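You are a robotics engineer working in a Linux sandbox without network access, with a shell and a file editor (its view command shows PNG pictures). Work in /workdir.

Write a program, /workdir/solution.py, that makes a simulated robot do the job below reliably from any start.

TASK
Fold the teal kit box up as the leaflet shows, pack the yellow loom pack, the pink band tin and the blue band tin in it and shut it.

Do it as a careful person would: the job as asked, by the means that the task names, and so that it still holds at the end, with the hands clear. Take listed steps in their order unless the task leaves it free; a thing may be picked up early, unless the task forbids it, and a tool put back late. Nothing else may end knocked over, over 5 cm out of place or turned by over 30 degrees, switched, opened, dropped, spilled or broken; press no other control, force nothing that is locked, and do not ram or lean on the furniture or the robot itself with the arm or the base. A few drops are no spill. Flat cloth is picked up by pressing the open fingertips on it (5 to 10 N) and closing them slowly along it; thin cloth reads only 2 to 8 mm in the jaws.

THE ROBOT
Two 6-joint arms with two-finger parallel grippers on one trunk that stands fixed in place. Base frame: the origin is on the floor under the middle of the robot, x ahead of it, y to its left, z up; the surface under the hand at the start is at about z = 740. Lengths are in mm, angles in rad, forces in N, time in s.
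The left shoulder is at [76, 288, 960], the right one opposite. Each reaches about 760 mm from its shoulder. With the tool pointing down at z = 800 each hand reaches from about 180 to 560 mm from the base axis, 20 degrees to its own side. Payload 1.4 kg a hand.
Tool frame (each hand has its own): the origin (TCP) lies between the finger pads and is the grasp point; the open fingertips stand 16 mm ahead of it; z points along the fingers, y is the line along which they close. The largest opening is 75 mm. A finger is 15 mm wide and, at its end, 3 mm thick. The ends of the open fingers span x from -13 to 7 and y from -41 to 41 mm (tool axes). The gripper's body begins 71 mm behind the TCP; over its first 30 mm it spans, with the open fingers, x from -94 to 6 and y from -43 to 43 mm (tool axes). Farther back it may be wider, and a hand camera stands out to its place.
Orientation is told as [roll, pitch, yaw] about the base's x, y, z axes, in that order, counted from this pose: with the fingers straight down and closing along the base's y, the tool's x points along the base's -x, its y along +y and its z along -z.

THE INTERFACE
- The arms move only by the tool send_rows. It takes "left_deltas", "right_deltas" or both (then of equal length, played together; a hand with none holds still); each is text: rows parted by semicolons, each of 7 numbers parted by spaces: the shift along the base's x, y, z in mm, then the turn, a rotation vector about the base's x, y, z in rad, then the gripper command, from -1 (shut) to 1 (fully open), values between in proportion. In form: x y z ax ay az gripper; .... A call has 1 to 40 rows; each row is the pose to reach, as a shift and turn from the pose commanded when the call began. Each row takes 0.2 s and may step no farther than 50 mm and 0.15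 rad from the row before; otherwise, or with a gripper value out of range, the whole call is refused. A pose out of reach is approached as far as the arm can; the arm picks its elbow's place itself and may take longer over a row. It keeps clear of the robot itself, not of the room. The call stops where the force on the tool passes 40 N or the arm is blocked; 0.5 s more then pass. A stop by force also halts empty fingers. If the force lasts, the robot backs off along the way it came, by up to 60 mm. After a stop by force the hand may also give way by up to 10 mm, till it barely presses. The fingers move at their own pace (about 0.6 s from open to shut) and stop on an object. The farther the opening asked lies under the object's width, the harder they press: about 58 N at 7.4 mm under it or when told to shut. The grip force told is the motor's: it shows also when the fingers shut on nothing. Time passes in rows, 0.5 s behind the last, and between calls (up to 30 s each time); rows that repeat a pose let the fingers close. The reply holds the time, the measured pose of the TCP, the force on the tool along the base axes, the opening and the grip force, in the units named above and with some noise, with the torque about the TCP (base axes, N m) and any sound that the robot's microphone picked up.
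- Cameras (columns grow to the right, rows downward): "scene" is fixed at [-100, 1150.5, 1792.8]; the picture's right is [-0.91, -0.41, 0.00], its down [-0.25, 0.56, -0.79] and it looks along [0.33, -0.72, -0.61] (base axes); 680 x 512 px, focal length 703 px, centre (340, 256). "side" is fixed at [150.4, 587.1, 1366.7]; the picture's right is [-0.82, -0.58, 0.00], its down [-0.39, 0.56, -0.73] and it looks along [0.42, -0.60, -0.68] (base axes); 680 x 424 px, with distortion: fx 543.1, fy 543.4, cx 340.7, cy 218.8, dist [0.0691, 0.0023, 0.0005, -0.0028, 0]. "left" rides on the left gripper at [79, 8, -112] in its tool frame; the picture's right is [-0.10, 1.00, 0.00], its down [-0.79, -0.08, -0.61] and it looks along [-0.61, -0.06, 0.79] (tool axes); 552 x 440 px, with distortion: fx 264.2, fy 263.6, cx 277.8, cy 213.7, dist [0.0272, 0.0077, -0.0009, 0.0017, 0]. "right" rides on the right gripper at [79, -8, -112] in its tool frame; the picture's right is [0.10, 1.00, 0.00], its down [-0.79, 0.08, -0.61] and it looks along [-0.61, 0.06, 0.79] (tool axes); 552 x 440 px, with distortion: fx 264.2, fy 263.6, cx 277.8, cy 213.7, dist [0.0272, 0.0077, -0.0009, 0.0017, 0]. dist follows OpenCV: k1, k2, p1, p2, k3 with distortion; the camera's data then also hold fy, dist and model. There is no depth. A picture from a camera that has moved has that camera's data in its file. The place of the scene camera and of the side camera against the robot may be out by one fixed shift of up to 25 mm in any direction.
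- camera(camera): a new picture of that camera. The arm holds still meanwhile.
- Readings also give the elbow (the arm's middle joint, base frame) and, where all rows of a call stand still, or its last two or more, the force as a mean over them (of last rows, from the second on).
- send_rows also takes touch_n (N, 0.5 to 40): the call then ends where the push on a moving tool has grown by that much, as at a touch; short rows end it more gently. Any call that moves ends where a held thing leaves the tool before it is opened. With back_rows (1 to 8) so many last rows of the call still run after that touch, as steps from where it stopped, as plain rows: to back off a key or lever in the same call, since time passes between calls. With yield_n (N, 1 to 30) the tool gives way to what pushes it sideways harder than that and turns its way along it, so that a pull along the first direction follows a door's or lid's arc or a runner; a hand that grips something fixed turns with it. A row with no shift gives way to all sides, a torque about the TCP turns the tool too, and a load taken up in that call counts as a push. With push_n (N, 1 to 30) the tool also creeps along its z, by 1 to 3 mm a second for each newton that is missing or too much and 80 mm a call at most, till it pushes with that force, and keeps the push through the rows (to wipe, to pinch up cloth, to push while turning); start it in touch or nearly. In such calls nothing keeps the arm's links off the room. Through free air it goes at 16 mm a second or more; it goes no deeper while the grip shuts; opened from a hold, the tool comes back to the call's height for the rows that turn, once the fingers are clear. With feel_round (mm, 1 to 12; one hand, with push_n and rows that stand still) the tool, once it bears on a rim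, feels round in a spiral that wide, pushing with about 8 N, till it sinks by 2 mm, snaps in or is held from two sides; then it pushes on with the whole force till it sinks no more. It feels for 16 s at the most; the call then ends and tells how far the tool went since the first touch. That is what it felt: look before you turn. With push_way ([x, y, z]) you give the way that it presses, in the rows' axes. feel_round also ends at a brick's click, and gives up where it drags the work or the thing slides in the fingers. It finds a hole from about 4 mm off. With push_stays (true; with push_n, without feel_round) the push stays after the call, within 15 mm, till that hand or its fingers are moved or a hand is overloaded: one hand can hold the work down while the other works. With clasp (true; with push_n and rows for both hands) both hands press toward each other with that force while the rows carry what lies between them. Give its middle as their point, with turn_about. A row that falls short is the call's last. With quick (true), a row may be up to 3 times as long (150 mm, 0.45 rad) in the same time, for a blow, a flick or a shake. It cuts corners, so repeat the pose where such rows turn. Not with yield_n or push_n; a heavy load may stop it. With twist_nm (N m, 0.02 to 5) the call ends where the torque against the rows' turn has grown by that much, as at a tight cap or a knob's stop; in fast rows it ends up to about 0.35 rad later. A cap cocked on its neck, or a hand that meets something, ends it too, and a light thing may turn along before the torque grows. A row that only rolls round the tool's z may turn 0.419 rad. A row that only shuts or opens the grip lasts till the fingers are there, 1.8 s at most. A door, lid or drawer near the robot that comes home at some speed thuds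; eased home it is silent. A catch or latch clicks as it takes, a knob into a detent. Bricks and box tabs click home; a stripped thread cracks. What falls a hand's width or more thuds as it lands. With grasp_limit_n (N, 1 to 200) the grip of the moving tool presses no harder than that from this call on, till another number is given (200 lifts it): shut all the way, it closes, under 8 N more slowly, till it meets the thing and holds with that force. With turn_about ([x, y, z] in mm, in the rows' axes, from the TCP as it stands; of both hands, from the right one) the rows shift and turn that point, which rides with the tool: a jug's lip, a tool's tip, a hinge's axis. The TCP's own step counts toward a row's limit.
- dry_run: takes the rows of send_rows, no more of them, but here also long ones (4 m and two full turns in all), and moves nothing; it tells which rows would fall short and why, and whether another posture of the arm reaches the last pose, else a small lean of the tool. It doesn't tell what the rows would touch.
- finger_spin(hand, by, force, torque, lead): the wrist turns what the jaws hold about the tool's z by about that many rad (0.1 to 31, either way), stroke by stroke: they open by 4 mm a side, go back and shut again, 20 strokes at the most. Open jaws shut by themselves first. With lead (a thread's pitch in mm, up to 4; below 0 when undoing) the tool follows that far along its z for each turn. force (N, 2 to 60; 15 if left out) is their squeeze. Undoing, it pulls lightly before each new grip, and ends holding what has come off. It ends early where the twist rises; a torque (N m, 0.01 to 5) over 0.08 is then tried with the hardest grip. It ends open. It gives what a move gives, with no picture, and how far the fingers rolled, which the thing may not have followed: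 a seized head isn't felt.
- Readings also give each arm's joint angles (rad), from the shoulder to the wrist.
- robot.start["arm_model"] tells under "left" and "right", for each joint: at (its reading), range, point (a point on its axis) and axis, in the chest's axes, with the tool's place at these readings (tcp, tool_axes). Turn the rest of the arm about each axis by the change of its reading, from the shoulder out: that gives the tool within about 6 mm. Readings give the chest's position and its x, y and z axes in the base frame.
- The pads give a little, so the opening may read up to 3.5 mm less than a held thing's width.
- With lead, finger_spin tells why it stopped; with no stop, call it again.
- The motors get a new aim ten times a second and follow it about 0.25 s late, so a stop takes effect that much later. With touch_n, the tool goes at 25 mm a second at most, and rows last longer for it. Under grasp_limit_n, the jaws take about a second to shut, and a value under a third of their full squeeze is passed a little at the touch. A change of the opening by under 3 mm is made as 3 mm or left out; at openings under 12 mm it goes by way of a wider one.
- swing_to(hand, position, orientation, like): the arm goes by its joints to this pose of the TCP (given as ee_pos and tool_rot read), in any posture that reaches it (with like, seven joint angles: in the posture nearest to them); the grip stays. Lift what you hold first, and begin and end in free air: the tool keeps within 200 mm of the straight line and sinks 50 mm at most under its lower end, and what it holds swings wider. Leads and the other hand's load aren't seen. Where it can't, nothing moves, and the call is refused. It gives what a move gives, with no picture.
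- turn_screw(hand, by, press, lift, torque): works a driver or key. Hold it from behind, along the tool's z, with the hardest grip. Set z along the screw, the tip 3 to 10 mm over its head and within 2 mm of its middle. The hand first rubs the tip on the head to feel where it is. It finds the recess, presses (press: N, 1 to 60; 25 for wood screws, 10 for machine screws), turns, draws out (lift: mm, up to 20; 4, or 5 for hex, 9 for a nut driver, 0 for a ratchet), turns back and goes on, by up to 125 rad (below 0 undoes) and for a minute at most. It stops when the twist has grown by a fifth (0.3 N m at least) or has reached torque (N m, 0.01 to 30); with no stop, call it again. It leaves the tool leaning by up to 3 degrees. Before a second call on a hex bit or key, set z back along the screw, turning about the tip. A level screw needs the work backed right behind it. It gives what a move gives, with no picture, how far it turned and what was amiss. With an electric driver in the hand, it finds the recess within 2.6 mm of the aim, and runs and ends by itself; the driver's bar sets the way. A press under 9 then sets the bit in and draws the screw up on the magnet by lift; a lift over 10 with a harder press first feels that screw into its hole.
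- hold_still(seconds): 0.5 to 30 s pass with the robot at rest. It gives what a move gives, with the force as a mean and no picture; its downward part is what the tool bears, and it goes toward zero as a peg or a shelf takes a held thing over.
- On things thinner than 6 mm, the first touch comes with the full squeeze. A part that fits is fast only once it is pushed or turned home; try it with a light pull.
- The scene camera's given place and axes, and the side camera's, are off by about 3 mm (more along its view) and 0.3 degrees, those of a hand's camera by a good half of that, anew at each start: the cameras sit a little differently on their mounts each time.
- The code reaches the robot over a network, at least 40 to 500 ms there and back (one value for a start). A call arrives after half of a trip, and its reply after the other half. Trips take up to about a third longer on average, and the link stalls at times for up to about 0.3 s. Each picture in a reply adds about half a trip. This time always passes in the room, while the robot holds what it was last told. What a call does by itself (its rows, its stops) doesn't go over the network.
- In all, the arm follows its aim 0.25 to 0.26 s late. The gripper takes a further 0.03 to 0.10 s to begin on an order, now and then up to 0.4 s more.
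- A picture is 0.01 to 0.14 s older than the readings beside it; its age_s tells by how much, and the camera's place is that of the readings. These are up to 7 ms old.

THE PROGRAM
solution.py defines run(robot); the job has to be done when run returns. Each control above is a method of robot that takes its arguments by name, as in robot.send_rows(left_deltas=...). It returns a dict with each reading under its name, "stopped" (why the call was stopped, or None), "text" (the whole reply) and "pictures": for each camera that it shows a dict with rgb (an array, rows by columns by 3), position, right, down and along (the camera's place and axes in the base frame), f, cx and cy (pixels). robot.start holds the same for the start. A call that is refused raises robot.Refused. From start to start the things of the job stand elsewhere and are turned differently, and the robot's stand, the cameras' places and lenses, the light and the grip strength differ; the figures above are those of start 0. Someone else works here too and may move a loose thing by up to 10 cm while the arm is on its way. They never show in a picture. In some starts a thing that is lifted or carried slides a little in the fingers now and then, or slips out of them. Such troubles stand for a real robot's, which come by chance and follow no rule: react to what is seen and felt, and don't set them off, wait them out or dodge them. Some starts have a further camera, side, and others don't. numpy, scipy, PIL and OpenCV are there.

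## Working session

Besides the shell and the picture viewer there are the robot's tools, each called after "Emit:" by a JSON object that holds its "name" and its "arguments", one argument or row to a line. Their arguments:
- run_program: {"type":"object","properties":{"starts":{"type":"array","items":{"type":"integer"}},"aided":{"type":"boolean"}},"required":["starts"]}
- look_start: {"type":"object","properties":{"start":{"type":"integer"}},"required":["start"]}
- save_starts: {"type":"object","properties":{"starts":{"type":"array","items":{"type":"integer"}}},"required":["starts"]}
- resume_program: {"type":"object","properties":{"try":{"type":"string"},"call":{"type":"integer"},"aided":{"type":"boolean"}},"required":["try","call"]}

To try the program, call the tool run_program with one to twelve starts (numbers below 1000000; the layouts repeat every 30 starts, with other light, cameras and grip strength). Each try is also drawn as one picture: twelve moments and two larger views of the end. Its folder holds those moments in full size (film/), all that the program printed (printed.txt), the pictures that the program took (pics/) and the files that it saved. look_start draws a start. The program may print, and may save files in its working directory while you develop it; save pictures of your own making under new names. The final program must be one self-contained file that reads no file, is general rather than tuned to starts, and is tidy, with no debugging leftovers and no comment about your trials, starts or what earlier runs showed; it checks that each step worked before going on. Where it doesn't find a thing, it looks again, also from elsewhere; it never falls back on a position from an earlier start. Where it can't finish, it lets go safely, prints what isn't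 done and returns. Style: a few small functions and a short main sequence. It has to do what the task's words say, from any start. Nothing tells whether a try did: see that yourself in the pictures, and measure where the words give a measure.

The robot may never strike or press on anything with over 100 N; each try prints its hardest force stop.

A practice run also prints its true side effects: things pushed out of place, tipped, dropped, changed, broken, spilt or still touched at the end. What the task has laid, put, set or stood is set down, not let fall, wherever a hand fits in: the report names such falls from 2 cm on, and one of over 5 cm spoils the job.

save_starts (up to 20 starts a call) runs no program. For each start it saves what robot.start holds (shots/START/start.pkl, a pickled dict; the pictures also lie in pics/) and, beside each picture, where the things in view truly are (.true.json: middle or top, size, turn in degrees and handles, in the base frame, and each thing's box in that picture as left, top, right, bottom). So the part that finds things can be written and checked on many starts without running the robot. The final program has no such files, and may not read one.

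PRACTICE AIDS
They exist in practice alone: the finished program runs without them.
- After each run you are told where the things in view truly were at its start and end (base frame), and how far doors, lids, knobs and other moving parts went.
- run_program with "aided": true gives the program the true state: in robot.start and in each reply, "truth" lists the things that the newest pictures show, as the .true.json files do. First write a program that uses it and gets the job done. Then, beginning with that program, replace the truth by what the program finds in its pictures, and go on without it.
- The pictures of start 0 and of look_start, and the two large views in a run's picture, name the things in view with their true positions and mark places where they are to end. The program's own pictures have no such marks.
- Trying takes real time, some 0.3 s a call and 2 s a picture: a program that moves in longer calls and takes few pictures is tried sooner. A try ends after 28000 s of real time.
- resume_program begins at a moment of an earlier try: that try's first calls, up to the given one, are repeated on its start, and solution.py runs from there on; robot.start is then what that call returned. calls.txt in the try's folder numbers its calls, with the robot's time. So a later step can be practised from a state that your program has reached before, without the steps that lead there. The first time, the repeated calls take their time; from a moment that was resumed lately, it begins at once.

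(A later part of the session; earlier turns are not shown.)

```bash
cd /workdir && cat src/f_sides.py src/g_lid.py
```

```text
# ---------------------------------------------------------------- the ears and the side walls

BEHIND = hand(175, 100, 60, 0, 35, 20), hand(140, 100, 50, 0, 42, 14), hand(62, 90, 44, 0, 50, 3)


def fold_back_ear(rig, side):
    """Sweeps the ear round against its wall, with the fingertip low so that the wall stays up."""
    sweep = [hand(x, y, z, 0, out, front) for x, y, z, out, front in (
        (175, 105, 60, 35, 20), (104, 105, 14, 46, 16), (105, 74, 13, 46, 16), (115, 54, 11, 44, 18), (115, 36, 11, 42, 20),
        (103, 20, 10, 40, 30), (86, 12, 9, 34, 40), (66, 15, 9, 26, 45), (52, 26, 9, 22, 45))]
    clear = hand(47, 12, 14, 0, 22, 45), hand(65, 0, 65, 0, 25, 40)
    rig.move(side, (hand(185, 0, 70, 45, 35, 15), 0, FREE), *sweep[:2], step=25, wait=0)
    rig.move(side, *sweep[2:6], step=10)
    if rig.tip(side)[1, 3] < 35:
        rig.move(side, *sweep[6:], step=10, wait=0)
    else:
        # The ear of a wall that leans forward digs into the flap. The last push leans the wall back.
        rig.move(side, sweep[3], hand(150, 50, 60, 0, 40, 25), hand(130, 0, 70, 0, 35, 35), *clear[::-1], step=15, wait=0)
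    rig.move(side, (hand(47, 38, 9, 0, 22, 45), None, (0, 1, 0)), step=10, wait=2)
    rig.move(side, (clear[0], None, FREE), clear[1], step=15, wait=0)
    rig.folds["back ear", side] = 88
    look(rig, side, ("back ear", side))
    if rig.folds["back ear", side] < 30:
        raise Trouble("a back ear did not come round")
    rig.folds["back ear", side] = 88


def fold_front_ear(rig, side):
    """Sweeps the ear round against the wall that the other hand holds."""
    sweep = [hand(x, y, z, yaw, 36, front) for x, y, z, yaw, front in (
        (160, -60, 80, 70, 8), (135, -97, 55, 70, 0), (112, -95, 22, 70, 0), (114, -55, 22, 70, 4), (112, -36, 22, 70, 8),
        (101, -22, 22, 70, 12), (84, -15, 22, 72, 12), (64, -17, 22, 76, 12), (49, -25, 22, 80, 8), (42, -36, 22, 84, 5))]
    rig.move(side, (sweep[0], 0, FREE), *sweep[1:3], step=25, wait=0)
    rig.move(side, *sweep[3:-1], (sweep[-1], None, (-1, -2.5, 0)), step=10, wait=2)
    rig.move(side, (hand(44, -20, 30, 80, 36, 12), None, FREE), hand(70, -15, 75, 70, 36, 12), step=15, wait=0)
    rig.folds["front ear", side] = 88


def push_back_wall(rig, side, force):
    """Pushes the back wall upright from behind: while it leans back, its ear holds the side wall's top up."""
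    rig.move(side, (hand(*READY), 0, FREE), *BEHIND, step=25, wait=0)
    rig.move(side, hand(62, 66, 44, 0, 50, 3), (hand(62, 58, 44, 0, 50, 3), None, (0, -force, 0)), step=6)


def leave_back_wall(rig, side):
    rig.move(side, (BEHIND[-1], None, FREE), *BEHIND[-2::-1], hand(*READY), step=25, wait=0)


def inner_tip(x, z, out, width=0, inward=0, up=0):
    """A hand astride a side wall, given by the place of its inner fingertip."""
    return hand(x, -4, z, 0, out, 31) @ shift(0, -width / 2), width, (-inward, 0, up)


def outer_tip(x, z, out, width, inward=0, up=0):
    return hand(x, -4, z, 0, out, 31) @ shift(0, width / 2), width, (-inward, 0, up)


def raise_side(rig, side):
    """Tilts the box to get a finger under a flat side flap, raises that and turns its end over the ears."""
    def under(wall, top):
        """A point of the inner wall's underside at these angles of the creases."""
        return (85.7 + 50 * cos(wall) + 4.7 * cos(wall + top / 2) + 30 * cos(wall + top),
                0.75 + 50 * sin(wall) + 4.7 * sin(wall + top / 2) + 30 * sin(wall + top))

    grip = rig.aim(-side)
    rig.move(side, inner_tip(205, 70, 35), inner_tip(205, 12, 45), step=25, wait=0)
    rig.move(-side, (grip, None, FREE), shift(85, 0, 6) @ ry(5) @ shift(-85) @ grip, step=8)
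    rig.move(side, inner_tip(178, 12, 45), step=10, wait=0)
    rig.move(-side, grip, (grip, None, (0, 0, -15)), step=8)
    rig.move(side, inner_tip(165, 25, 45), inner_tip(*under(30, 18), 45, 0, 0.5, 0.5),
             inner_tip(*under(50, 28), 42, 0, 1), inner_tip(*under(70, 35), 35, 0, 1.3))
    rig.move(side, inner_tip(*under(88, 45), 30, 36, 1.5, -0.5), inner_tip(*under(91, 70), 30, 54, 1, -1.5),
             inner_tip(53, 50, 30, 45, 0.5, -2), step=10, wait=0)
    rig.folds.update({("outer", side): 60, ("top", side): 44, ("inner", side): 66})


def raise_side_again(rig, side):
    """Pushes a wall that has sprung open upright with one finger, and its end down with the other."""
    rig.move(side, outer_tip(175, 70, 40, 75), outer_tip(140, 18, 45, 75), step=25, wait=0)
    rig.move(side, outer_tip(105, 24, 45, 75, 0.5), outer_tip(89, 26, 45, 75, 1.5), outer_tip(89, 26, 36, 60, 1.5, -0.5),
             outer_tip(89, 25, 28, 48, 1, -1.5), step=8, wait=0)


def pinch_side(rig, side):
    """Pinches the double wall together over the ears and shears it down, so that its tabs enter their slots."""
    grip, rig.heard = rig.aim(-side), ""
    rig.move(side, inner_tip(55, 35, 20, 36, 0, -2), inner_tip(64, 24, 8, 24, 0, -1.5), step=10)
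    pinch = (outer_tip(87, 22, -3, 17), outer_tip(87, 22, 4, 12, up=0.5), outer_tip(86.5, 22, 12, 0, up=0.5),
             outer_tip(84, 22, 0, 0, up=-2))
    rig.together({side: pinch, -side: [(grip, None, (0, 0, -force)) for force in (6, 6, 6, 15)]}, step=6, wait=2)
    if not 4 < rig.arms[side].opening < 7.5:
        raise Trouble("a side wall did not roll over")
    rig.box = rig.box @ shift(side * (rig.tip(side)[0, 3] - 83.3))
    if rig.box[1, 3] > 185:
        carry(rig, spot(385, 175, 10), side)
    for lean, force in ((-16, 5), (-24, 13), (-32, 14)):
        rig.move(side, outer_tip(84, 22, lean, 0, up=-force), step=6, wait=2)
        if "click" in rig.heard or side == LEFT:
            break
    rig.move(side, outer_tip(84, 22, lean, 0), inner_tip(76, 22, lean + 4, 18 - lean / 2), inner_tip(71, 26, 0, 26),
             inner_tip(71, 70, 5, 26), step=15, wait=0)
    if "click" not in rig.heard:
        look(rig, side, ("outer", side))
        if rig.folds["outer", side] < 80:
            raise Trouble("a side wall sprang open")


def lock_side(rig, side):
    """Presses on the top of a double wall till its tabs click into the floor; the other hand lets go."""
    def tip(z, force=0):
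        return shift(83, 0, z) @ rz(30 if side == RIGHT else 0) @ hand(yaw=90, front=26), 0, (0, 0, -force)

    rig.move(side, tip(80), tip(60), step=20, wait=0)
    rig.move(side, tip(53), tip(53, 14), step=4)
    if "click" not in rig.heard:
        let_go(rig)
    if "click" not in rig.heard:
        push_back_wall(rig, -side, 3.5)
        rig.move(side, tip(53, 5), tip(53, 14), tip(53, 5), tip(53, 24))
        leave_back_wall(rig, -side)
    lift_off(rig, side)
    rig.move(side, hand(*READY), step=30, wait=0)
    if "click" not in rig.heard:
        raise Trouble("the tabs of a side wall did not click")
    rig.folds.update({"back": 90, ("outer", side): 90, ("top", side): 90, ("inner", side): 90})


# ---------------------------------------------------------------- the lid

def lid_frame(lid):
    """z runs up the lid from its crease, y out of its outer face; at 0 it is upright, at 90 shut."""
    return shift(0, 51, 50.75) @ rx(lid)


def tuck_frame(lid, tuck):
    return lid_frame(lid) @ shift(0, 0, 99.6) @ rx(tuck)


def turn_wing(rig, side):
    """Pinches a wing that stands out and turns it forward."""
    def held(angle):
        return shift(77.2, 51) @ rz(-angle) @ hand(26, 0, 112, 90, np.interp(angle, (0, 135), (30, 20)))

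    start = held(rig.folds.get(("wing", side), 0))
    rig.move(side, (back(start, 70), 45, FREE), start, (start, 0), step=20, wait=2)
    if not 0.5 < rig.arms[side].opening < 3:
        raise Trouble("a wing is not between the fingers")
    rig.move(side, *map(held, (20, 45, 70, 90, 115, 135, 115, 90, 72)), (held(72), 30), back(held(72), 60))
    rig.folds["wing", side] = 70


def crease_wing(rig, side):
    """Squeezes a wing against the lid, from where it springs back to square."""
    def jaws(x, width, ahead=25):
        return hand(77.2 + x, 51 - ahead + width / 2, 105, 90, 45), width

    rig.move(side, (*jaws(75, 45), FREE), step=25, wait=0)
    rig.move(side, jaws(25, 45), jaws(-22, 45))
    rig.move(side, jaws(-22, 3, 3.5), step=6, wait=2)
    caught = rig.arms[side].opening > 3.9
    rig.move(side, jaws(-22, 45), jaws(25, 45), jaws(75, 45), wait=0)
    rig.folds["wing", side] = 92 if caught else 20
    if not caught:
        raise Trouble("the finger passed by a wing")


def fold_tuck(rig):
    """Pinches the tuck flap and turns it while it leads the lid back, where that stays open."""
    def held(lid, tuck):
        return tuck_frame(lid, tuck) @ hand(42, 0, 24, 90, 20)

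    rig.move(RIGHT, (shift(110) @ held(0, 28), 70, FREE), held(0, 28), (held(0, 28), 0), step=20, wait=2)
    if not 0.5 < rig.arms[RIGHT].opening < 3:
        raise Trouble("the tuck flap is not between the fingers")
    rig.move(RIGHT, *[held(-90 * share, 28 + 112 * share) for share in np.linspace(0, 1, 8)[1:]])
    rig.move(RIGHT, held(-75, 117), held(-60, 95), held(-45, 72), (held(-45, 72), 30), back(held(-45, 72), 50))
    rig.folds["tuck"] = 70


def behind_lid(lid, width, lean, depth=22, push=FREE, out=42):
    """The right hand astride the lid's end, its rear fingertip on the lid so far under the tuck flap's crease."""
    tip = lid_frame(lid) @ shift(32, 1, 99.6) @ rx(max(lean - lid, 0)) @ shift(0, 0, -depth)
    return shift(*tip[:3, 3]) @ rx(lean) @ hand(0, -width / 2, 0, 90, out), width, push


def squeezing(lid, tuck, push=FREE):
    """The fingertips hold the lid and the tuck flap at these angles."""
    half = (180 - tuck) / 2
    return behind_lid(lid, 47 * sin(half) + 1.5, min(lid - half, 42), 21, push)


def catch_tuck(rig):
    """Pushes the lid forward from where it rests and takes it and the tuck flap between the fingertips.
    The flap is bent before it can meet the hand that holds the box."""
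    rest = np.clip(rig.folds["lid"], -48, 20 if rig.holder else 52)

    def push(lid, along=0):
        return rx(lid)[:3, :3] @ (0, -np.interp(lid - rest, (0, 25, 65), (0, 1.4, 2.2)), -along)

    def pushing(lid, width=70):
        lean, depth, out = (np.interp(lid, (-44, -15, 20, 52), values)
                            for values in ((13, 8, -29, -5), (9, 14, 11, 18), (29, 32, 42, 42)))
        return behind_lid(lid, width, lean, depth, push(lid), out)

    start = shift(0, np.interp(rest, (-44, 0, 52), (18, 12, 6))) @ pushing(rest)[0]
    rig.move(RIGHT, (shift(110, 0, 45) @ start, 70, FREE), back(start, 50), start, step=20)
    lid = max(rest, 20)
    rig.move(RIGHT, *map(pushing, np.linspace(rest, lid, 7)))
    rig.move(RIGHT, pushing(lid, 38), step=6, wait=2)
    for least, tuck, along in ((22, 95, 2), (28, 115, 3), (35, 135, 3)):
        lid = max(rest, least)
        rig.move(RIGHT, squeezing(lid, tuck, push(lid, along if rig.holder else 1)), step=6, wait=2)
    if rig.arms[RIGHT].opening > 25:
        raise Trouble("the tuck flap stands edgewise between the fingers")
    return lid


def shut_lid(rig):
    """Leads the tuck flap behind the front wall; the front finger then rises clear while the rear one presses on.
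    The push is steep, since the box is no longer held and would slide."""
    rest, down = rig.folds["lid"], np.array([0, 0, -1.0])
    lid = catch_tuck(rig)
    force = np.interp(rest, (0, 50), (2.8, 1.5))
    rig.move(RIGHT, squeezing(lid, 135, force * (down + (0, -0.25, 0))), wait=0)
    let_go(rig)
    for lid in np.arange(54, 88, 2.5):
        rig.move(RIGHT, squeezing(lid, 135, force * down), step=8)
        if rig.tip(RIGHT)[2, 3] < 73:
            break
    rig.move(RIGHT, behind_lid(lid + 3, 26, 20, 23, force * down), behind_lid(lid + 7, 34, 0, 25, force * down),
             *[behind_lid(90, 34, -6, 28, force * down) for force in (4, 8)], step=6)
    rig.folds.update(lid=88, tuck=102)
    rig.move(RIGHT, behind_lid(90, 34, -6, 28), shift(z=60) @ behind_lid(90, 34, 10, 28)[0], wait=0)


def press_lid(rig):
    """Presses the lid home near its front edge, once the tuck flap is in."""
    home = on_card(shift(12, -36, 50.75) @ hand(0, 0, 0, 0, 10, 15), 20)
    rig.move(RIGHT, (shift(z=60) @ home, 20, FREE), shift(z=36) @ home, step=30, wait=0)
    rig.move(RIGHT, (shift(z=22) @ home, None, (0, 0, -1.5)), home, (home, None, (0, 0, -10)), step=6)
    if rig.tip(RIGHT)[2, 3] - home[2, 3] > 7:
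        raise Trouble("the lid does not go down")
    rig.folds.update(lid=88, tuck=102)
    lift_off(rig, RIGHT)
```

```bash
cd /workdir && cat src/h_goods.py src/y_main.py
```

```text
# ---------------------------------------------------------------- the goods

# For each thing: its hue, its least saturation, its length and width, and from where to where up it is coloured.
GOODS = {"yellow loom pack": (52, 0.25, 70, 34, 0, 20), "pink band tin": (338, 0.16, 42, 42, 13, 19),
         "blue band tin": (220, 0.24, 42, 42, 13, 19)}
# For each thing: its x in the box, the hand's yaw there, and the least and most that it may lean there.
SLOTS = dict(zip(GOODS, ((0, 0, 5, 33), (-46, 90, 22, 32), (46, 90, 4, 12))))
BOARD = 8.0
CORNER = np.array([150.0, -580.0])


def top_view(view, height):
    """Hue, saturation and brightness at a height over the table, a pixel a mm; the table is white."""
    grey = view.rgb[::4, ::4].reshape(-1, 3) + 1
    grey = grey[(grey.min(1) > 0.7 * grey.max(1)) & (grey.mean(1) > np.median(grey))]
    x, y = np.mgrid[:600, :850] + CORNER[:, None, None]
    pixels = view.project(np.dstack([x, y, np.full_like(x, TABLE + height)])).astype(np.float32)
    flat = cv2.remap(view.rgb / np.median(grey, 0), pixels, None, cv2.INTER_LINEAR)
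    return cv2.cvtColor(cv2.GaussianBlur(flat, (0, 0), 1), cv2.COLOR_RGB2HSV)


def find_thing(view, name, support=BOARD - 1):
    """The pose of a thing's underside, y along its length, if the picture shows most of its outline."""
    hue, saturation, length, width, low, high = GOODS[name]
    hsv = top_view(view, support + high)
    off = np.abs((hsv[..., 0] - hue + 180) % 360 - 180)
    mask = np.float32((off < (11 if length > width else 20)) & (hsv[..., 1] > saturation) & (hsv[..., 2] > 0.1))
    blobs, best = cv2.GaussianBlur(mask, (0, 0), 14), (0.6 if length > width else 0.3, None)
    if length > width:
        rim, turns = np.array(symmetric([(width / 2, -length / 2), (width / 2, length / 2)])), range(0, 180, 3)
    else:
        rim, turns = np.array([(cos(angle), sin(angle)) for angle in range(0, 360, 10)]) * width / 2, [0]
    for _ in range(3):
        peak = cv2.minMaxLoc(blobs)[3]
        cv2.circle(blobs, peak, 55, 0, -1)
        around, middle = cv2.getRectSubPix(mask, (201, 201), peak), CORNER + peak[::-1]
        skirt = (view.pose[:2, 3] - middle) * (high - low) / (view.pose[2, 3] - TABLE - support - low)
        for turn in turns:
            top = rim @ rz(turn)[:2, :2].T + 70
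            hull = cv2.convexHull(np.int32(np.vstack([top, top + skirt])[:, ::-1] * 8))
            shape = cv2.fillConvexPoly(np.zeros((141, 141), np.float32), hull, 1, shift=3)
            kernel = cv2.GaussianBlur(shape, (0, 0), 2) - cv2.GaussianBlur(shape, (0, 0), 5)
            _, score, _, at = cv2.minMaxLoc(cv2.matchTemplate(around, kernel / (kernel * shape).sum(), cv2.TM_CCORR))
            if score > best[0]:
                best = score, shift(*(middle + at[::-1] - 30), TABLE + support) @ rz(turn)
    if DEBUG: print(name[:4], round(best[0], 2), end=' ')
    return best[1]


DEBUG = False


def find_goods(rig, *names):
    """Looks over the table, from one place after another, till all of these are seen."""
    for x, y, yaw, front in ((350, -250, 0, 20), (380, -140, 20, 20), (360, -380, -10, 15), (310, -200, 0, 0),
                             (480, -200, 20, 25), (310, -350, 0, 0), (480, -330, 0, 25), (310, -80, 30, 0)):
        rig.move(RIGHT, (inv(rig.box) @ spot(x, y) @ hand(0, 0, 140, yaw, 0, front), 75, FREE), step=35, wait=2)
        view = rig.view(RIGHT)
        seen = {name: find_thing(view, name) for name in names}
        rig.places.update({name: place for name, place in seen.items() if place is not None})
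        names = [name for name in names if seen[name] is None]
        if not names:
            return
    raise Trouble("not found: the " + " and the ".join(names))


def lies_in_box(rig, name):
    """Looks into the box: whether the thing is on its floor."""
    rig.move(RIGHT, (hand(10, 15, 105, 0, 5, 16), 75, FREE), step=30, wait=2)
    view = rig.view(RIGHT)
    locate(rig, view)
    place = find_thing(view, name, CARD)
    if DEBUG and place is not None: print('in box at', (inv(rig.box) @ place)[:2, 3], round(heading(inv(rig.box) @ place)), end=' ')
    return place is not None and np.all(np.abs((inv(rig.box) @ place)[:2, 3]) < (68, 36))


def grip_on(rig, name, place):
    """The hand's pose on a thing: leaning as it will in the box, with the camera clear of the trunk."""
    arm, (length, width) = rig.arms[RIGHT], GOODS[name][2:4]
    easy = arm.reach(spot(380, -200, -25) @ hand(z=40, front=15), arm.q)
    for lean in sorted(range(-20, 46, 5), key=lambda lean: abs(lean - np.mean(SLOTS[name][2:]))):
        grips = [place @ rz(turn) @ hand(z=4, front=lean) for turn in range(0, 360, 180 if length > width else 15)]
        grips = [grip for grip in grips if apply(grip, [(83, -8, -138), (-44, 0, -250)])[:, 0].min() > 205]
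        postures = [(arm.reach(shift(z=62) @ grip, easy, 0.1), arm.reach(grip, easy, 0.1), grip) for grip in grips]
        options = [(norm(q - easy), grip) for above, q, grip in postures if above is not None and q is not None]
        if options:
            return inv(rig.box) @ min(options, key=lambda option: option[0])[1]
    raise Trouble(f"the {name} is out of reach")


def take(rig, name):
    """Goes over a thing, looks again from there till it is where it was thought to be, and grips it gently."""
    width = GOODS[name][3]
    rig.move(RIGHT, hand(*READY), step=30, wait=0)
    for _ in range(4):
        expected = rig.places[name]
        rig.move(RIGHT, (shift(z=60) @ grip_on(rig, name, expected), width + 28, FREE), step=30, wait=2)
        place = find_thing(rig.view(RIGHT), name)
        if place is None:
            find_goods(rig, name)
        else:
            rig.places[name] = place
        if norm(difference(rig.places[name], expected)[0]) < 15:
            break
    else:
        raise Trouble(f"the {name} does not lie still")
    grip = grip_on(rig, name, rig.places[name])
    rig.move(RIGHT, (shift(z=50) @ grip, width + 28), step=20, wait=0)
    rig.move(RIGHT, shift(z=30) @ grip, grip, shift(z=-5) @ grip, step=8)
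    above = rig.tip(RIGHT)[2, 3] - grip[2, 3]
    if above > 12:
        raise Trouble(f"a finger came down on the {name}")
    rig.move(RIGHT, shift(z=above + 1) @ grip, wait=0)
    if not width - 7 < rig.grasp(RIGHT, 10) < width + 4:
        raise Trouble(f"the {name} is not between the fingers")
    rig.load = name
    rig.lifted.add(name)
    rig.move(RIGHT, shift(z=45) @ rig.aim(RIGHT), wait=0)


def set_down(rig, target):
    """Lowers the carried thing till it stands, opens and rises."""
    rig.move(RIGHT, shift(z=6) @ target, (target, None, (0, 0, -2)), step=7)
    if rig.tip(RIGHT)[2, 3] - target[2, 3] > 12:
        raise Trouble(f"something is in the way of the {rig.load}")
    rig.load = None
    rig.move(RIGHT, (target, rig.arms[RIGHT].opening + 14, FREE), target, target, shift(z=40) @ target, step=20, wait=0)
    rig.move(RIGHT, shift(z=64) @ target, step=20, wait=0, grasp_limit_n=200)


def put(rig, name):
    """Carries the held thing in front of the lid's wing into the box and sets it down."""
    x, yaw, least, most = SLOTS[name]
    lean = np.clip(-np.degrees(np.arcsin(rig.aim(RIGHT)[2, 0])), least, most)
    slot = shift(x, 3) @ rz(yaw) @ hand(z=CARD + 3, front=lean)
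    over = shift(0, -15, 82) @ slot
    rig.move(RIGHT, shift(185 - x, -5) @ over, over, step=20, wait=2)
    locate(rig, rig.view(RIGHT))
    rig.move(RIGHT, over, shift(z=66) @ slot, wait=2)
    rig.move(RIGHT, shift(z=30) @ slot, step=7)
    if rig.tip(RIGHT)[2, 3] > 47 or rig.arms[RIGHT].opening < GOODS[name][3] - 7:
        raise Trouble(f"the {name} does not go into the box")
    set_down(rig, slot)


# ---------------------------------------------------------------- the job

def check(rig, side, fold, least, most=180, also=()):
    """Measures a fold, and others that may have moved with it."""
    stand_aside(rig, -side)
    look(rig, side, fold, *also)
    if not least < rig.folds[fold] < most:
        raise Trouble(f"the {fold} stands at {rig.folds[fold]:.0f} degrees")


def packing_spot(rig):
    """Near enough for the right hand to pack the box, and clear of the goods."""
    y = np.clip(rig.goods_edge + 165, 60, 120)
    return spot(np.interp(y, (90, 120), (375, 355)), y, 4)


def bend_back_wall(rig):
    if rig.folds.get("back", 0) < 22:
        x, y = rig.box[:2, 3]
        clear = np.clip(rig.goods_edge + 275, 80, 240)
        rig.station = spot(max(385, x - 31), clear, 3 + (clear - 60) * 0.03)
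        bring(rig, spot(max(min(x - 8, 325), x - 85), np.clip(y + 20, 0, max(clear, 180)), 9))
        start_back_wall(rig, rig.station)
    check(rig, LEFT, "back", 22)


def bend_front_wall(rig):
    if rig.folds.get("front", 0) < 13:
        bring(rig, rig.station, 25)
        start_front_wall(rig)
    check(rig, LEFT, "front", 13, also=["back"])


def stand_back_wall(rig):
    if rig.folds["back"] < 80:
        bring(rig, rig.station, 25)
        fold_back_wall(rig)
    check(rig, LEFT, "back", 80)


def make_side(rig, side):
    flat = ("inner", side) not in rig.folds
    if side == LEFT:
        hold(rig, RIGHT)
        carry(rig, spot(390, max(packing_spot(rig)[1, 3], 90), 0))
    elif rig.holder:
        carry(rig, rig.station if flat else spot(385, min(rig.box[1, 3], 155), 6))
    else:
        if rig.folds.get(("back ear", RIGHT), 0) < 30:
            bring(rig, rig.station, 15)
        raise_front_wall(rig)
    look(rig, side)
    if flat:
        fold_back_ear(rig, side)
        fold_front_ear(rig, side)
        raise_side(rig, side)
    else:
        if side == RIGHT:
            push_back_wall(rig, side, 1.5)
            leave_back_wall(rig, side)
        raise_side_again(rig, side)
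    pinch_side(rig, side)
    lock_side(rig, side)


def fold_wing(rig, side):
    hold(rig, -side)
    if side == RIGHT:
        carry(rig, packing_spot(rig))
    if rig.folds.get(("wing", side), 0) < 30:
        turn_wing(rig, side)
    crease_wing(rig, side)


def open_lid(rig):
    if rig.folds.get("lid", 0) > -30:
        hold(rig, LEFT)
        fold_tuck(rig)
    let_go(rig)
    check(rig, RIGHT, "lid", -90, -30)


def pack(rig, name):
    if not rig.load:
        look(rig, RIGHT)
        if name in rig.lifted and lies_in_box(rig, name):
            return
        take(rig, name)
    put(rig, name)
    if not lies_in_box(rig, name):
        raise Trouble(f"the {name} is not seen in the box")


def close(rig):
    if rig.folds["lid"] < 20:
        # The holding hand lies low, so that the tuck flap's corner passes it.
        hold(rig, LEFT, hand(48, -51, 41, 90, 59))
        carry(rig, spot(388, rig.box[1, 3], 0))
    if rig.folds["lid"] < 62:
        look(rig, RIGHT)
        rig.move(RIGHT, hand(*READY), step=30, wait=0)
        shut_lid(rig)
    check(rig, RIGHT, "lid", 62)
    press_lid(rig)
    check(rig, LEFT, "lid", 76)


# Each step: what it does, its function with its arguments, and the folds to measure after a trouble.
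STEPS = [
    ("find the flat box", survey, (), ()),
    ("draw it clear of the goods", free_blank, (), ()),
    ("bend the back wall", bend_back_wall, (), ("back",)),
    ("bend the front wall", bend_front_wall, (), ("front", "back")),
    ("stand the back wall up", stand_back_wall, (), ("back",)),
    ("fold and lock the right side", make_side, (RIGHT,), (("outer", RIGHT),)),
    ("fold and lock the left side", make_side, (LEFT,), (("outer", LEFT),)),
    ("fold the lid's left wing", fold_wing, (LEFT,), ()),
    ("fold the lid's right wing", fold_wing, (RIGHT,), ()),
    ("fold the tuck flap", open_lid, (), ("lid",)),
    *((f"pack the {name}", pack, (name,), ()) for name in GOODS),
    ("shut the lid", close, (), ("lid",))]


def achieve(rig, title, step, arguments, loose):
    """Does a step; after a trouble it draws back, looks and tries again. Tells whether it worked."""
    for attempt in range(4):
        try:
            if attempt:
                withdraw(rig)
                if rig.folds.get(("inner", RIGHT)) == 90:
                    let_go(rig)
                look(rig, RIGHT if rig.holder else LEFT, *loose)
                withdraw(rig)
            step(rig, *arguments)
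            return True
        except (Trouble, rig.robot.Refused) as trouble:
            print(f"Trying to {title}: {trouble}")
            if DEBUG is not None: print('   at', *[f'{t.name}:{t.lineno}' for t in __import__('traceback').extract_tb(trouble.__traceback__) if '/src/' in t.filename and 'a_core' not in t.filename][1:])
    return False


def finish(rig):
    """Sets down what is still carried, lets go of the box and takes the hands clear."""
    withdraw(rig)
    if rig.load:
        grip = grip_on(rig, rig.load, rig.places[rig.load])
        rig.move(RIGHT, shift(z=60) @ grip, step=25)
        set_down(rig, grip)
    let_go(rig)
    stand_aside(rig, LEFT, RIGHT)


def run(robot):
    rig = Rig(robot)
    for number, step in enumerate(STEPS):
        if not achieve(rig, *step):
            print("Not done:", "; ".join(title for title, *_ in STEPS[number:]))
            break
    try:
        finish(rig)
    except (Trouble, robot.Refused) as trouble:
        print(f"The hands may not be clear: {trouble}")
```

```bash
cd /workdir && cat dev/h.py dev/full.py dev/lib.py dev/ed.py; ls dev; cat solution.py
```

```text
"""development harness: logging, saved states, kinematic fake"""
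import pickle,glob,os,sys,atexit,traceback
import lib
from lib import *
import boxm,body,util,kin
SH={'front':'fw','back':'bw','lid':'l','tuck':'tf'}
for s,c in((-1,'l'),(1,'r')): SH.update({(n,s):c+k for n,k in(('front ear','fe'),('back ear','be'),('wing','lw'),('outer','ow'),('top','wt'),('inner','iw'))})
LONG={v:k for k,v in SH.items()}
class Proxy:
    def __init__(s,robot): s.r=robot;s.start=robot.start;s.Refused=robot.Refused;s.n=0;s.truth={};s.A={};s.note(robot.start)
    def note(s,r):
        s.A={}
        for t in r.get('truth') or []:
            s.truth[t['name']]=t
            if 'now' in t: s.A[''.join(w[0] for w in t['name'][13:].split())]=t['now']
    def __getattr__(s,k):
        def f(**a):
            r=getattr(s.r,k)(**a)
            if k=='dry_run':
                s.n+=1
                if 'fall short' in r['text']: print('   ! dry',r['text'][:250])
                return r
            s.n+=1;s.last=r
            if k=='camera': s.note(r)
            else:
                for hh in ('left','right'):
                    if hh+'_wrist_force' in r and norm(r[hh+'_wrist_force'])>27: print('   F',s.n,hh,np.array(r[hh+'_wrist_force']))
                odd=[l for l in r['text'].split('\n') if l.strip() and not l.startswith(('left_','right_','chest','clock','left joints','right joints','stops so far'))]
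                if odd: print('   !',s.n,' / '.join(odd)[:220])
            return r
        return f
def save(g):
    if not FAKE: pickle.dump(({k:v for k,v in vars(g).items() if k!='robot'},g.robot.n,g.robot.truth),open(f'st{g.robot.n}.pkl','wb'))
FAKE=bool(os.environ.get('FAKE'))
WATCH={}
class Dev(Rig):
    def together(g,*a,**k):
        save(g);Rig.together(g,*a,**k);save(g)
        f=sys._getframe(1)
        while 'a_core' in f.f_code.co_filename: f=f.f_back
        if not FAKE and f.f_code.co_name in WATCH:
            for s in a[0]: say(g,s,f'{f.f_code.co_name}:{f.f_lineno}')
            if WATCH[f.f_code.co_name]: see(g,*[list(a[0])[0] if c=='own' else c for c in WATCH[f.f_code.co_name].split()])
    def view(g,c):
        save(g);v=Rig.view(g,c);save(g)
        if not FAKE and c in NAME: pickle.dump((v.pose,g.box,g.folds,g.robot.last.get('truth'),g.robot.last['pictures'],getattr(g,'world',None)),open(f'v{g.robot.n}.pkl','wb'))
        return v
def load(state):
    return pickle.load(open(glob.glob(f'/workdir/runs/{state[0]:03d}*'+(f'start{state[2]}' if len(state)>2 else ''))[0]+f'/st{state[1]}.pkl','rb'))
def begin(robot,state=None):
    p=Proxy(robot)
    if isinstance(state,list): state=min(state,key=lambda st:abs(st[2]%30-robot.n) if FAKE else sum(norm(a.reading[:3,3]-robot.start[a.name+'_ee_pos']) for a in load(st)[0]['arms'].values()))
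    if state: g=Dev.__new__(Dev);d,p.n,p.truth=load(state);vars(g).update(d);g.robot=p;[vars(a).setdefault('adrift',False) for a in g.arms.values()]
    else: g=Dev(p)
    if FAKE: robot.attach(g,state)
    return g
def felt(g,s):
    a=g.arms[s];e=(a.solve(a.command,a.q)[0]-a.q)*a.STIFFNESS-a.drift*a.FRICTION;SG=np.array([.4,.6,.7,.06,.06,.05])
    return g.box[:3,:3].T@np.linalg.lstsq(a.levers(a.q)/SG[:,None],e/SG,rcond=None)[0]*(s,1,1)
def say(g,s,msg=''):
    if not FAKE: print(f'[{g.robot.n}]',msg,NAME[s][0],'aim',g.aim(s)[:3,3],'at',g.tip(s)[:3,3],'F',felt(g,s),'w',g.arms[s].opening)
def true_box(g):
    B=util.boxT(g.robot.truth['teal kit box']);B[2,3]-=1;return B
def anchor(g): g.world=g.box@inv(true_box(g))
def report(g,only=None):
    if FAKE: return
    if 'teal kit box' not in g.robot.truth: return print()
    T=inv(g.box)@getattr(g,'world',np.eye(4))@true_box(g)
    print(f'[{g.robot.n}] box',T[:3,3].round(),round(heading(T)),'tilt',g.robot.truth['teal kit box']['tilt'],' '.join(f'{k}={v:.0f}' for k,v in sorted(g.robot.A.items()) if abs(v)>2.5 and (only is None or k in only.split())))
def see(g,*cs,only=None):
    A={}
    if FAKE: return
    for c in cs or ('side',): g.view(c);A.update(g.robot.A)
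    g.robot.A=A;report(g,only)
class Fake:
    class Refused(Exception): pass
    def __init__(s,n):
        n%=30;s.start=util.start(n);s.n=n;s.t=0;s.start['truth']=list(util.truth(n).values());s.g=None
        s.mount={k:inv(kin.read(s.start,k))@View(s.start['pictures'][k]).pose for k in NAME.values()}
        s.K={k:kin.Kin(s.start['arm_model'][k]) for k in NAME.values()};s.worst={}
    def attach(s,g,state):
        _truth['g']=g;s.g=g;s.T={a.name:a.command for a in g.arms.values()};s.q={a.name:a.q for a in g.arms.values()};s.w={a.name:a.width for a in g.arms.values()}
        lib.Arm.lag=lambda *a:0;lib.Arm.learn=lambda a,*b:a.sightings.append(0) or 0
        for a in g.arms.values(): s.T[a.name]=a.command=a.planned=a.chain(a.goal)[0];s.q[a.name]=a.goal
    def out(s):
        o=dict(stopped=None,text='clock '+os.environ.get('CLICK','click'))
        for h in NAME.values():
            j=np.zeros(7);j[kin.JI]=s.q[h]
            o.update({h+'_ee_pos':s.T[h][:3,3],h+'_tool_rot':Rotation.from_matrix(s.T[h][:3,:3]@kin.R0).as_euler('xyz'),h+'_joint angles':j,h+'_grip_width':max(s.w[h],5.7 if any(f.name in('pinch_side','crease_wing','shut_lid') for f in traceback.extract_stack()) else 1.2)})
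        return o
    def send_rows(s,**k):
        g=s.g;R={h:np.array([r.split() for r in k[h+'_deltas'].split(';')],float) for h in NAME.values() if h+'_deltas' in k};C=dict(s.T);m=[999]*5;hit={}
        for i in range(len(next(iter(R.values())))):
            s.t+=.2
            for h in R:
                r=R[h][i];T=pose(r[3:6])@C[h];T[:3,3]=C[h][:3,3]+r[:3];a=g.arms[LEFT if h=='left' else RIGHT]
                assert steps(T,s.T[h],50,.15)==1 and abs(r[6])<=1
                s.T[h]=T;s.q[h]=a.solve(T,s.q[h])[0];s.w[h]=(r[6]+1)*37.5;m[3]=min(m[3],np.degrees(s.K[h].margin(s.q[h]).min()))
                if os.environ.get('HIT'):
                    for kk,d in boxm.near(inv(g.box)@a.tcp(s.q[h]),s.w[h],-a.side,{SH[n]:v for n,v in g.folds.items()},('floor',)).items():
                        if kk[1][0]!='f' or os.environ['HIT']=='2': hit[(h[0],)+kk]=min(hit.get((h[0],)+kk,99),d)
            S=[body.spheres(s.K[a.name],s.q[a.name]+a.error[:6],s.w[a.name],-a.side) for a in g.arms.values()]
            m[:3]=np.minimum(m[:3],[body.gap(*S),min(map(body.beam,S)),min((a[22:,2]-a[22:,3]).min() for a in S)-740])
            m[4]=min(m[4],body.gap(S[0][48:],S[1]),body.gap(S[0],S[1][50:]))
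        s.t+=.7;f=sys._getframe()
        while f and not(f.f_code.co_filename.endswith('.py') and ('/src/' in f.f_code.co_filename and 'a_core' not in f.f_code.co_filename or 'solution' in f.f_code.co_filename or '/tmp/' in f.f_code.co_filename)): f=f.f_back
        where=f'{f.f_code.co_name}:{f.f_lineno}'
        bad=' '.join(f'{n}{v:.0f}' for n,v,l in zip(('arms','beam','table','joint','wrist'),m,(28,33,8,4,68)) if v<l)+''.join(f" {'/'.join(k)}:{d:.0f}" for k,d in hit.items())
        k_=where+'lr'[list(R)[0]=='right']
        if bad and bad not in s.worst.get(k_,''): s.worst[k_]=(s.worst.get(k_,'')+' '+bad).strip()
        return s.out()
    def camera(s,camera):
        g=s.g;p=dict(s.start['pictures'][camera]);v=View(p)
        if camera in s.T:
            a=g.arms[LEFT if camera=='left' else RIGHT];T=s.T[camera]@s.mount[camera];p.update(position=T[:3,3],right=T[:3,0],down=T[:3,1],along=T[:3,2]);v.pose=a.camera(s.q[camera],s.mount[camera])
        im=np.full(p['rgb'].shape,200,np.uint8);at=v.project(placed(g.box@panel_frames(g.folds),OWNER,SAMPLES[:,0]))
        for i in range(len(PANELS)): cv2.fillPoly(im,[np.int32(at[OWNER==i]*8)],(30,110,115),shift=3)
        p['rgb']=cv2.GaussianBlur(im,(0,0),.7);return dict(pictures={camera:p},text='')
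    def swing_to(s,**k): return s.out()
    def hold_still(s,seconds): return s.out()
    def dry_run(s,**k): return dict(text='')
def loc(g,s,*loose):
    n=look(g,s,*[LONG[k] for k in loose])
    if not FAKE: print('locate',n,{k:round(g.folds[LONG[k]]) for k in loose});report(g)
def ymin(g):
    return np.clip(max(t['centre'][1] for k,t in g.robot.truth.items() if k.endswith(('tin','pack')) and not k.startswith('goal'))+272,80,240)
AFTER={};OPT={}
POST=dict(start_back_wall={'back':37},start_front_wall={'front':19},fold_back_wall={'back':88},fold_tuck={'lid':-44},shut_lid={'lid':90})
def _wrap(n):
    f=getattr(lib,n)
    def w(g,*a,**k):
        if not FAKE and n in AFTER: print(f'[{g.robot.n}] >',n,*[x for x in a if isinstance(x,(int,str))])
        r=f(g,*a,**k)
        if not FAKE and n=='locate': print('',{SH[x]:round(g.folds.get(x,0)) for x in a[1:]},end=' ');report(g)
        if not FAKE and n=='look' and hasattr(g,'world') and OPT.get('truthfix'):
            T=g.world@true_box(g);T=spot(T[0,3],T[1,3],heading(T)+90)
            if steps(T,g.box,6,.06)>1: print('   TRUTHFIX');g.box=T
        if not FAKE and AFTER.get(n): see(g,*AFTER[n].split())
        if FAKE: g.folds.update(POST.get(n,{}))
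        if not FAKE: save(g)
        return r
    setattr(lib,n,w);globals()[n]=w
for _n,_f in list(vars(lib).items()):
    if type(_f).__name__=='function' and _f.__code__.co_varnames[:1]==('rig',) and _n not in ('seen_from','grip_on','packing_spot'): _wrap(_n)
if FAKE:
    _truth={}
    def _find(v,k,support=7): t=_truth[k];return shift(*t['centre'][:2],747)@rz(t['yaw']+90) if support>2 else _truth['g'].box
    lib.find_thing=_find
    lib.Rig.grasp=lambda g,s,f:(g.move(s,(g.aim(s),36)),36)[1]
    _init=Fake.__init__
    def _i(s,n): _init(s,n);_truth.update(util.truth(n))
    Fake.__init__=_i

def main(f):
    """prints go to log.txt; only lines printed with out() and the result reach the reply"""
    def run(robot):
        if FAKE: return f(robot)
        import time
        sys.stdout=open('log.txt','w',buffering=1)
        try: f(robot);e=OPT.get('end','finished')
        except Exception as x:
            traceback.print_exc(file=sys.stdout)
            e=f'{type(x).__name__} {x} '+' '.join(f'{t.name}:{t.lineno}' for t in traceback.extract_tb(x.__traceback__) if ('/src/' in t.filename and 'a_core' not in t.filename) or 'solution' in t.filename)
        sys.stdout.close();sys.stdout=sys.__stdout__;print(e,*[l.strip()[:150] for l in open('log.txt') if l.startswith(('Trying','   at'))],sep='\n')
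    return run

def once(g,i):
    """one attempt only"""
    st=STEPS[i];getattr(lib,st[1].__name__)(g,*st[2])
def go(g,first=0,last=99):
    for i,st in enumerate(STEPS):
        if not first<=i<=last: continue
        if not FAKE: print(f'[{g.robot.n}] #{i}')
        if not achieve(g,*st): print('Not done:',st[0]);OPT['end']='NOT DONE '+st[0];break
        if i==0 and not FAKE and 'teal kit box' in g.robot.truth: anchor(g)
    if last==99: finish(g)
import sys;sys.path.insert(0,'/workdir/dev')
from h import *
AFTER.update(raise_side='',pinch_side='scene',lock_side='scene',crease_wing='scene',put='',take='')
lib.DEBUG=not FAKE
@main
def run(robot):
    go(begin(robot))
import glob as _g
for _f in sorted(_g.glob('/workdir/src/[a-y]_*.py')): exec(compile(open(_f).read(),_f,'exec'))
np.set_printoptions(precision=1,suppress=True,linewidth=200)
def sub(p,a,b,n=None):
    p=p if '/' in p else '/workdir/src/'+p+'.py';s=open(p).read();assert a in s,(p,a);open(p,'w').write(s.replace(a,b))
__pycache__
avg.npy
body.py
boxm.py
bw_stats.py
bx.py
cal.py
cal_fit.pkl
calfit.py
calmod.py
calobs.pkl
cl.sh
close_drv.py
e_walls_old.txt
ed.py
fake.py
fk.py
flat.py
fliptest.py
full.py
h.py
half.npy
kin.py
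last.sh
lg.py
lib.py
maps.py
outline.py
pm.py
reach.py
refine.py
rig0.py
rig1.py
roll_stats.py
show.py
steps.py
steps_old.py
tr.py
util.py
import sys;sys.path.insert(0,'/workdir/dev')
from h import *
lib.DEBUG=not FAKE;WATCH.update(raise_front_wall='',clamp='')
@main
def run(robot):
    g=begin(robot,[(137,237,80),(127,219,34),(137,241,96),(137,224,86)])
    raise_front_wall(g);look(g,RIGHT)
```

```bash
cd /workdir && cat runs/137_start101/log.txt | cut -c1-220 | head -60; echo ------; grep -n "#8" -A40 runs/137_start86/log.txt | cut -c1-220 | head -70
```

```text
[0] #0
calibrated -1 9 1.8
Trying to find the flat box: the right hand cannot reach far enough
   at survey:82 calibrate:65
agreeing 343 {} [68] box [-23.   3.   0.] 0 tilt 0 
calibrated -1 18 1.7
Trying to find the flat box: the right hand cannot reach far enough
   at survey:82 calibrate:65
agreeing 343 {} [144] box [-23.   3.   0.] 0 tilt 0 
calibrated -1 27 1.6
Trying to find the flat box: the right hand cannot reach far enough
   at survey:82 calibrate:65
agreeing 345 {} [220] box [-23.   3.   0.] 0 tilt 0 
calibrated -1 36 1.6
Trying to find the flat box: the right hand cannot reach far enough
   at survey:82 calibrate:65
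Not done: find the flat box
------
38:[374] #8
39-agreeing 376 {} [381] box [-1. -2.  0.] 0 tilt 0 lfe=89 llw=94 lwt=95 rfe=89 riw=88 row=90 rwt=91
40-[397] > crease_wing 1
41-Trying to fold the lid's right wing: the finger passed by a wing
42-   at fold_wing:74 crease_wing:39
43-agreeing 321 {} [418] box [-0. -2.  0.] -1 tilt 0 fw=89 lbe=89 lfe=89 liw=84 llw=94 low=90 lwt=95 rlw=92
44-agreeing 328 {} [431] box [-0. -2.  0.] -1 tilt 0 lfe=89 llw=94 lwt=95 rfe=89 riw=88 rlw=92 row=89 rwt=91
45-Trying to fold the lid's right wing: a wing is not between the fingers
46-   at fold_wing:73 turn_wing:22
47-agreeing 328 {} [456] box [-0. -2.  0.] -1 tilt 0 fw=90 lbe=89 lfe=89 liw=84 llw=94 low=90 lwt=95 rlw=91
48-agreeing 322 {} [469] box [-0. -2.  0.] -1 tilt 0 lfe=89 llw=94 lwt=95 rfe=89 riw=88 rlw=91 row=90 rwt=91
49-Trying to fold the lid's right wing: a wing is not between the fingers
50-   at fold_wing:73 turn_wing:22
51-agreeing 323 {} [494] box [-0. -2.  0.] -1 tilt 0 fw=90 lbe=89 lfe=89 liw=84 llw=94 low=90 lwt=95 rlw=91
52-agreeing 324 {} [507] box [-0. -1.  0.] 0 tilt 0 lfe=89 llw=94 lwt=95 rfe=89 riw=88 rlw=91 row=90 rwt=91
53-Trying to fold the lid's right wing: a wing is not between the fingers
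54-   at fold_wing:73 turn_wing:22
55-Not done: fold the lid's right wing
```

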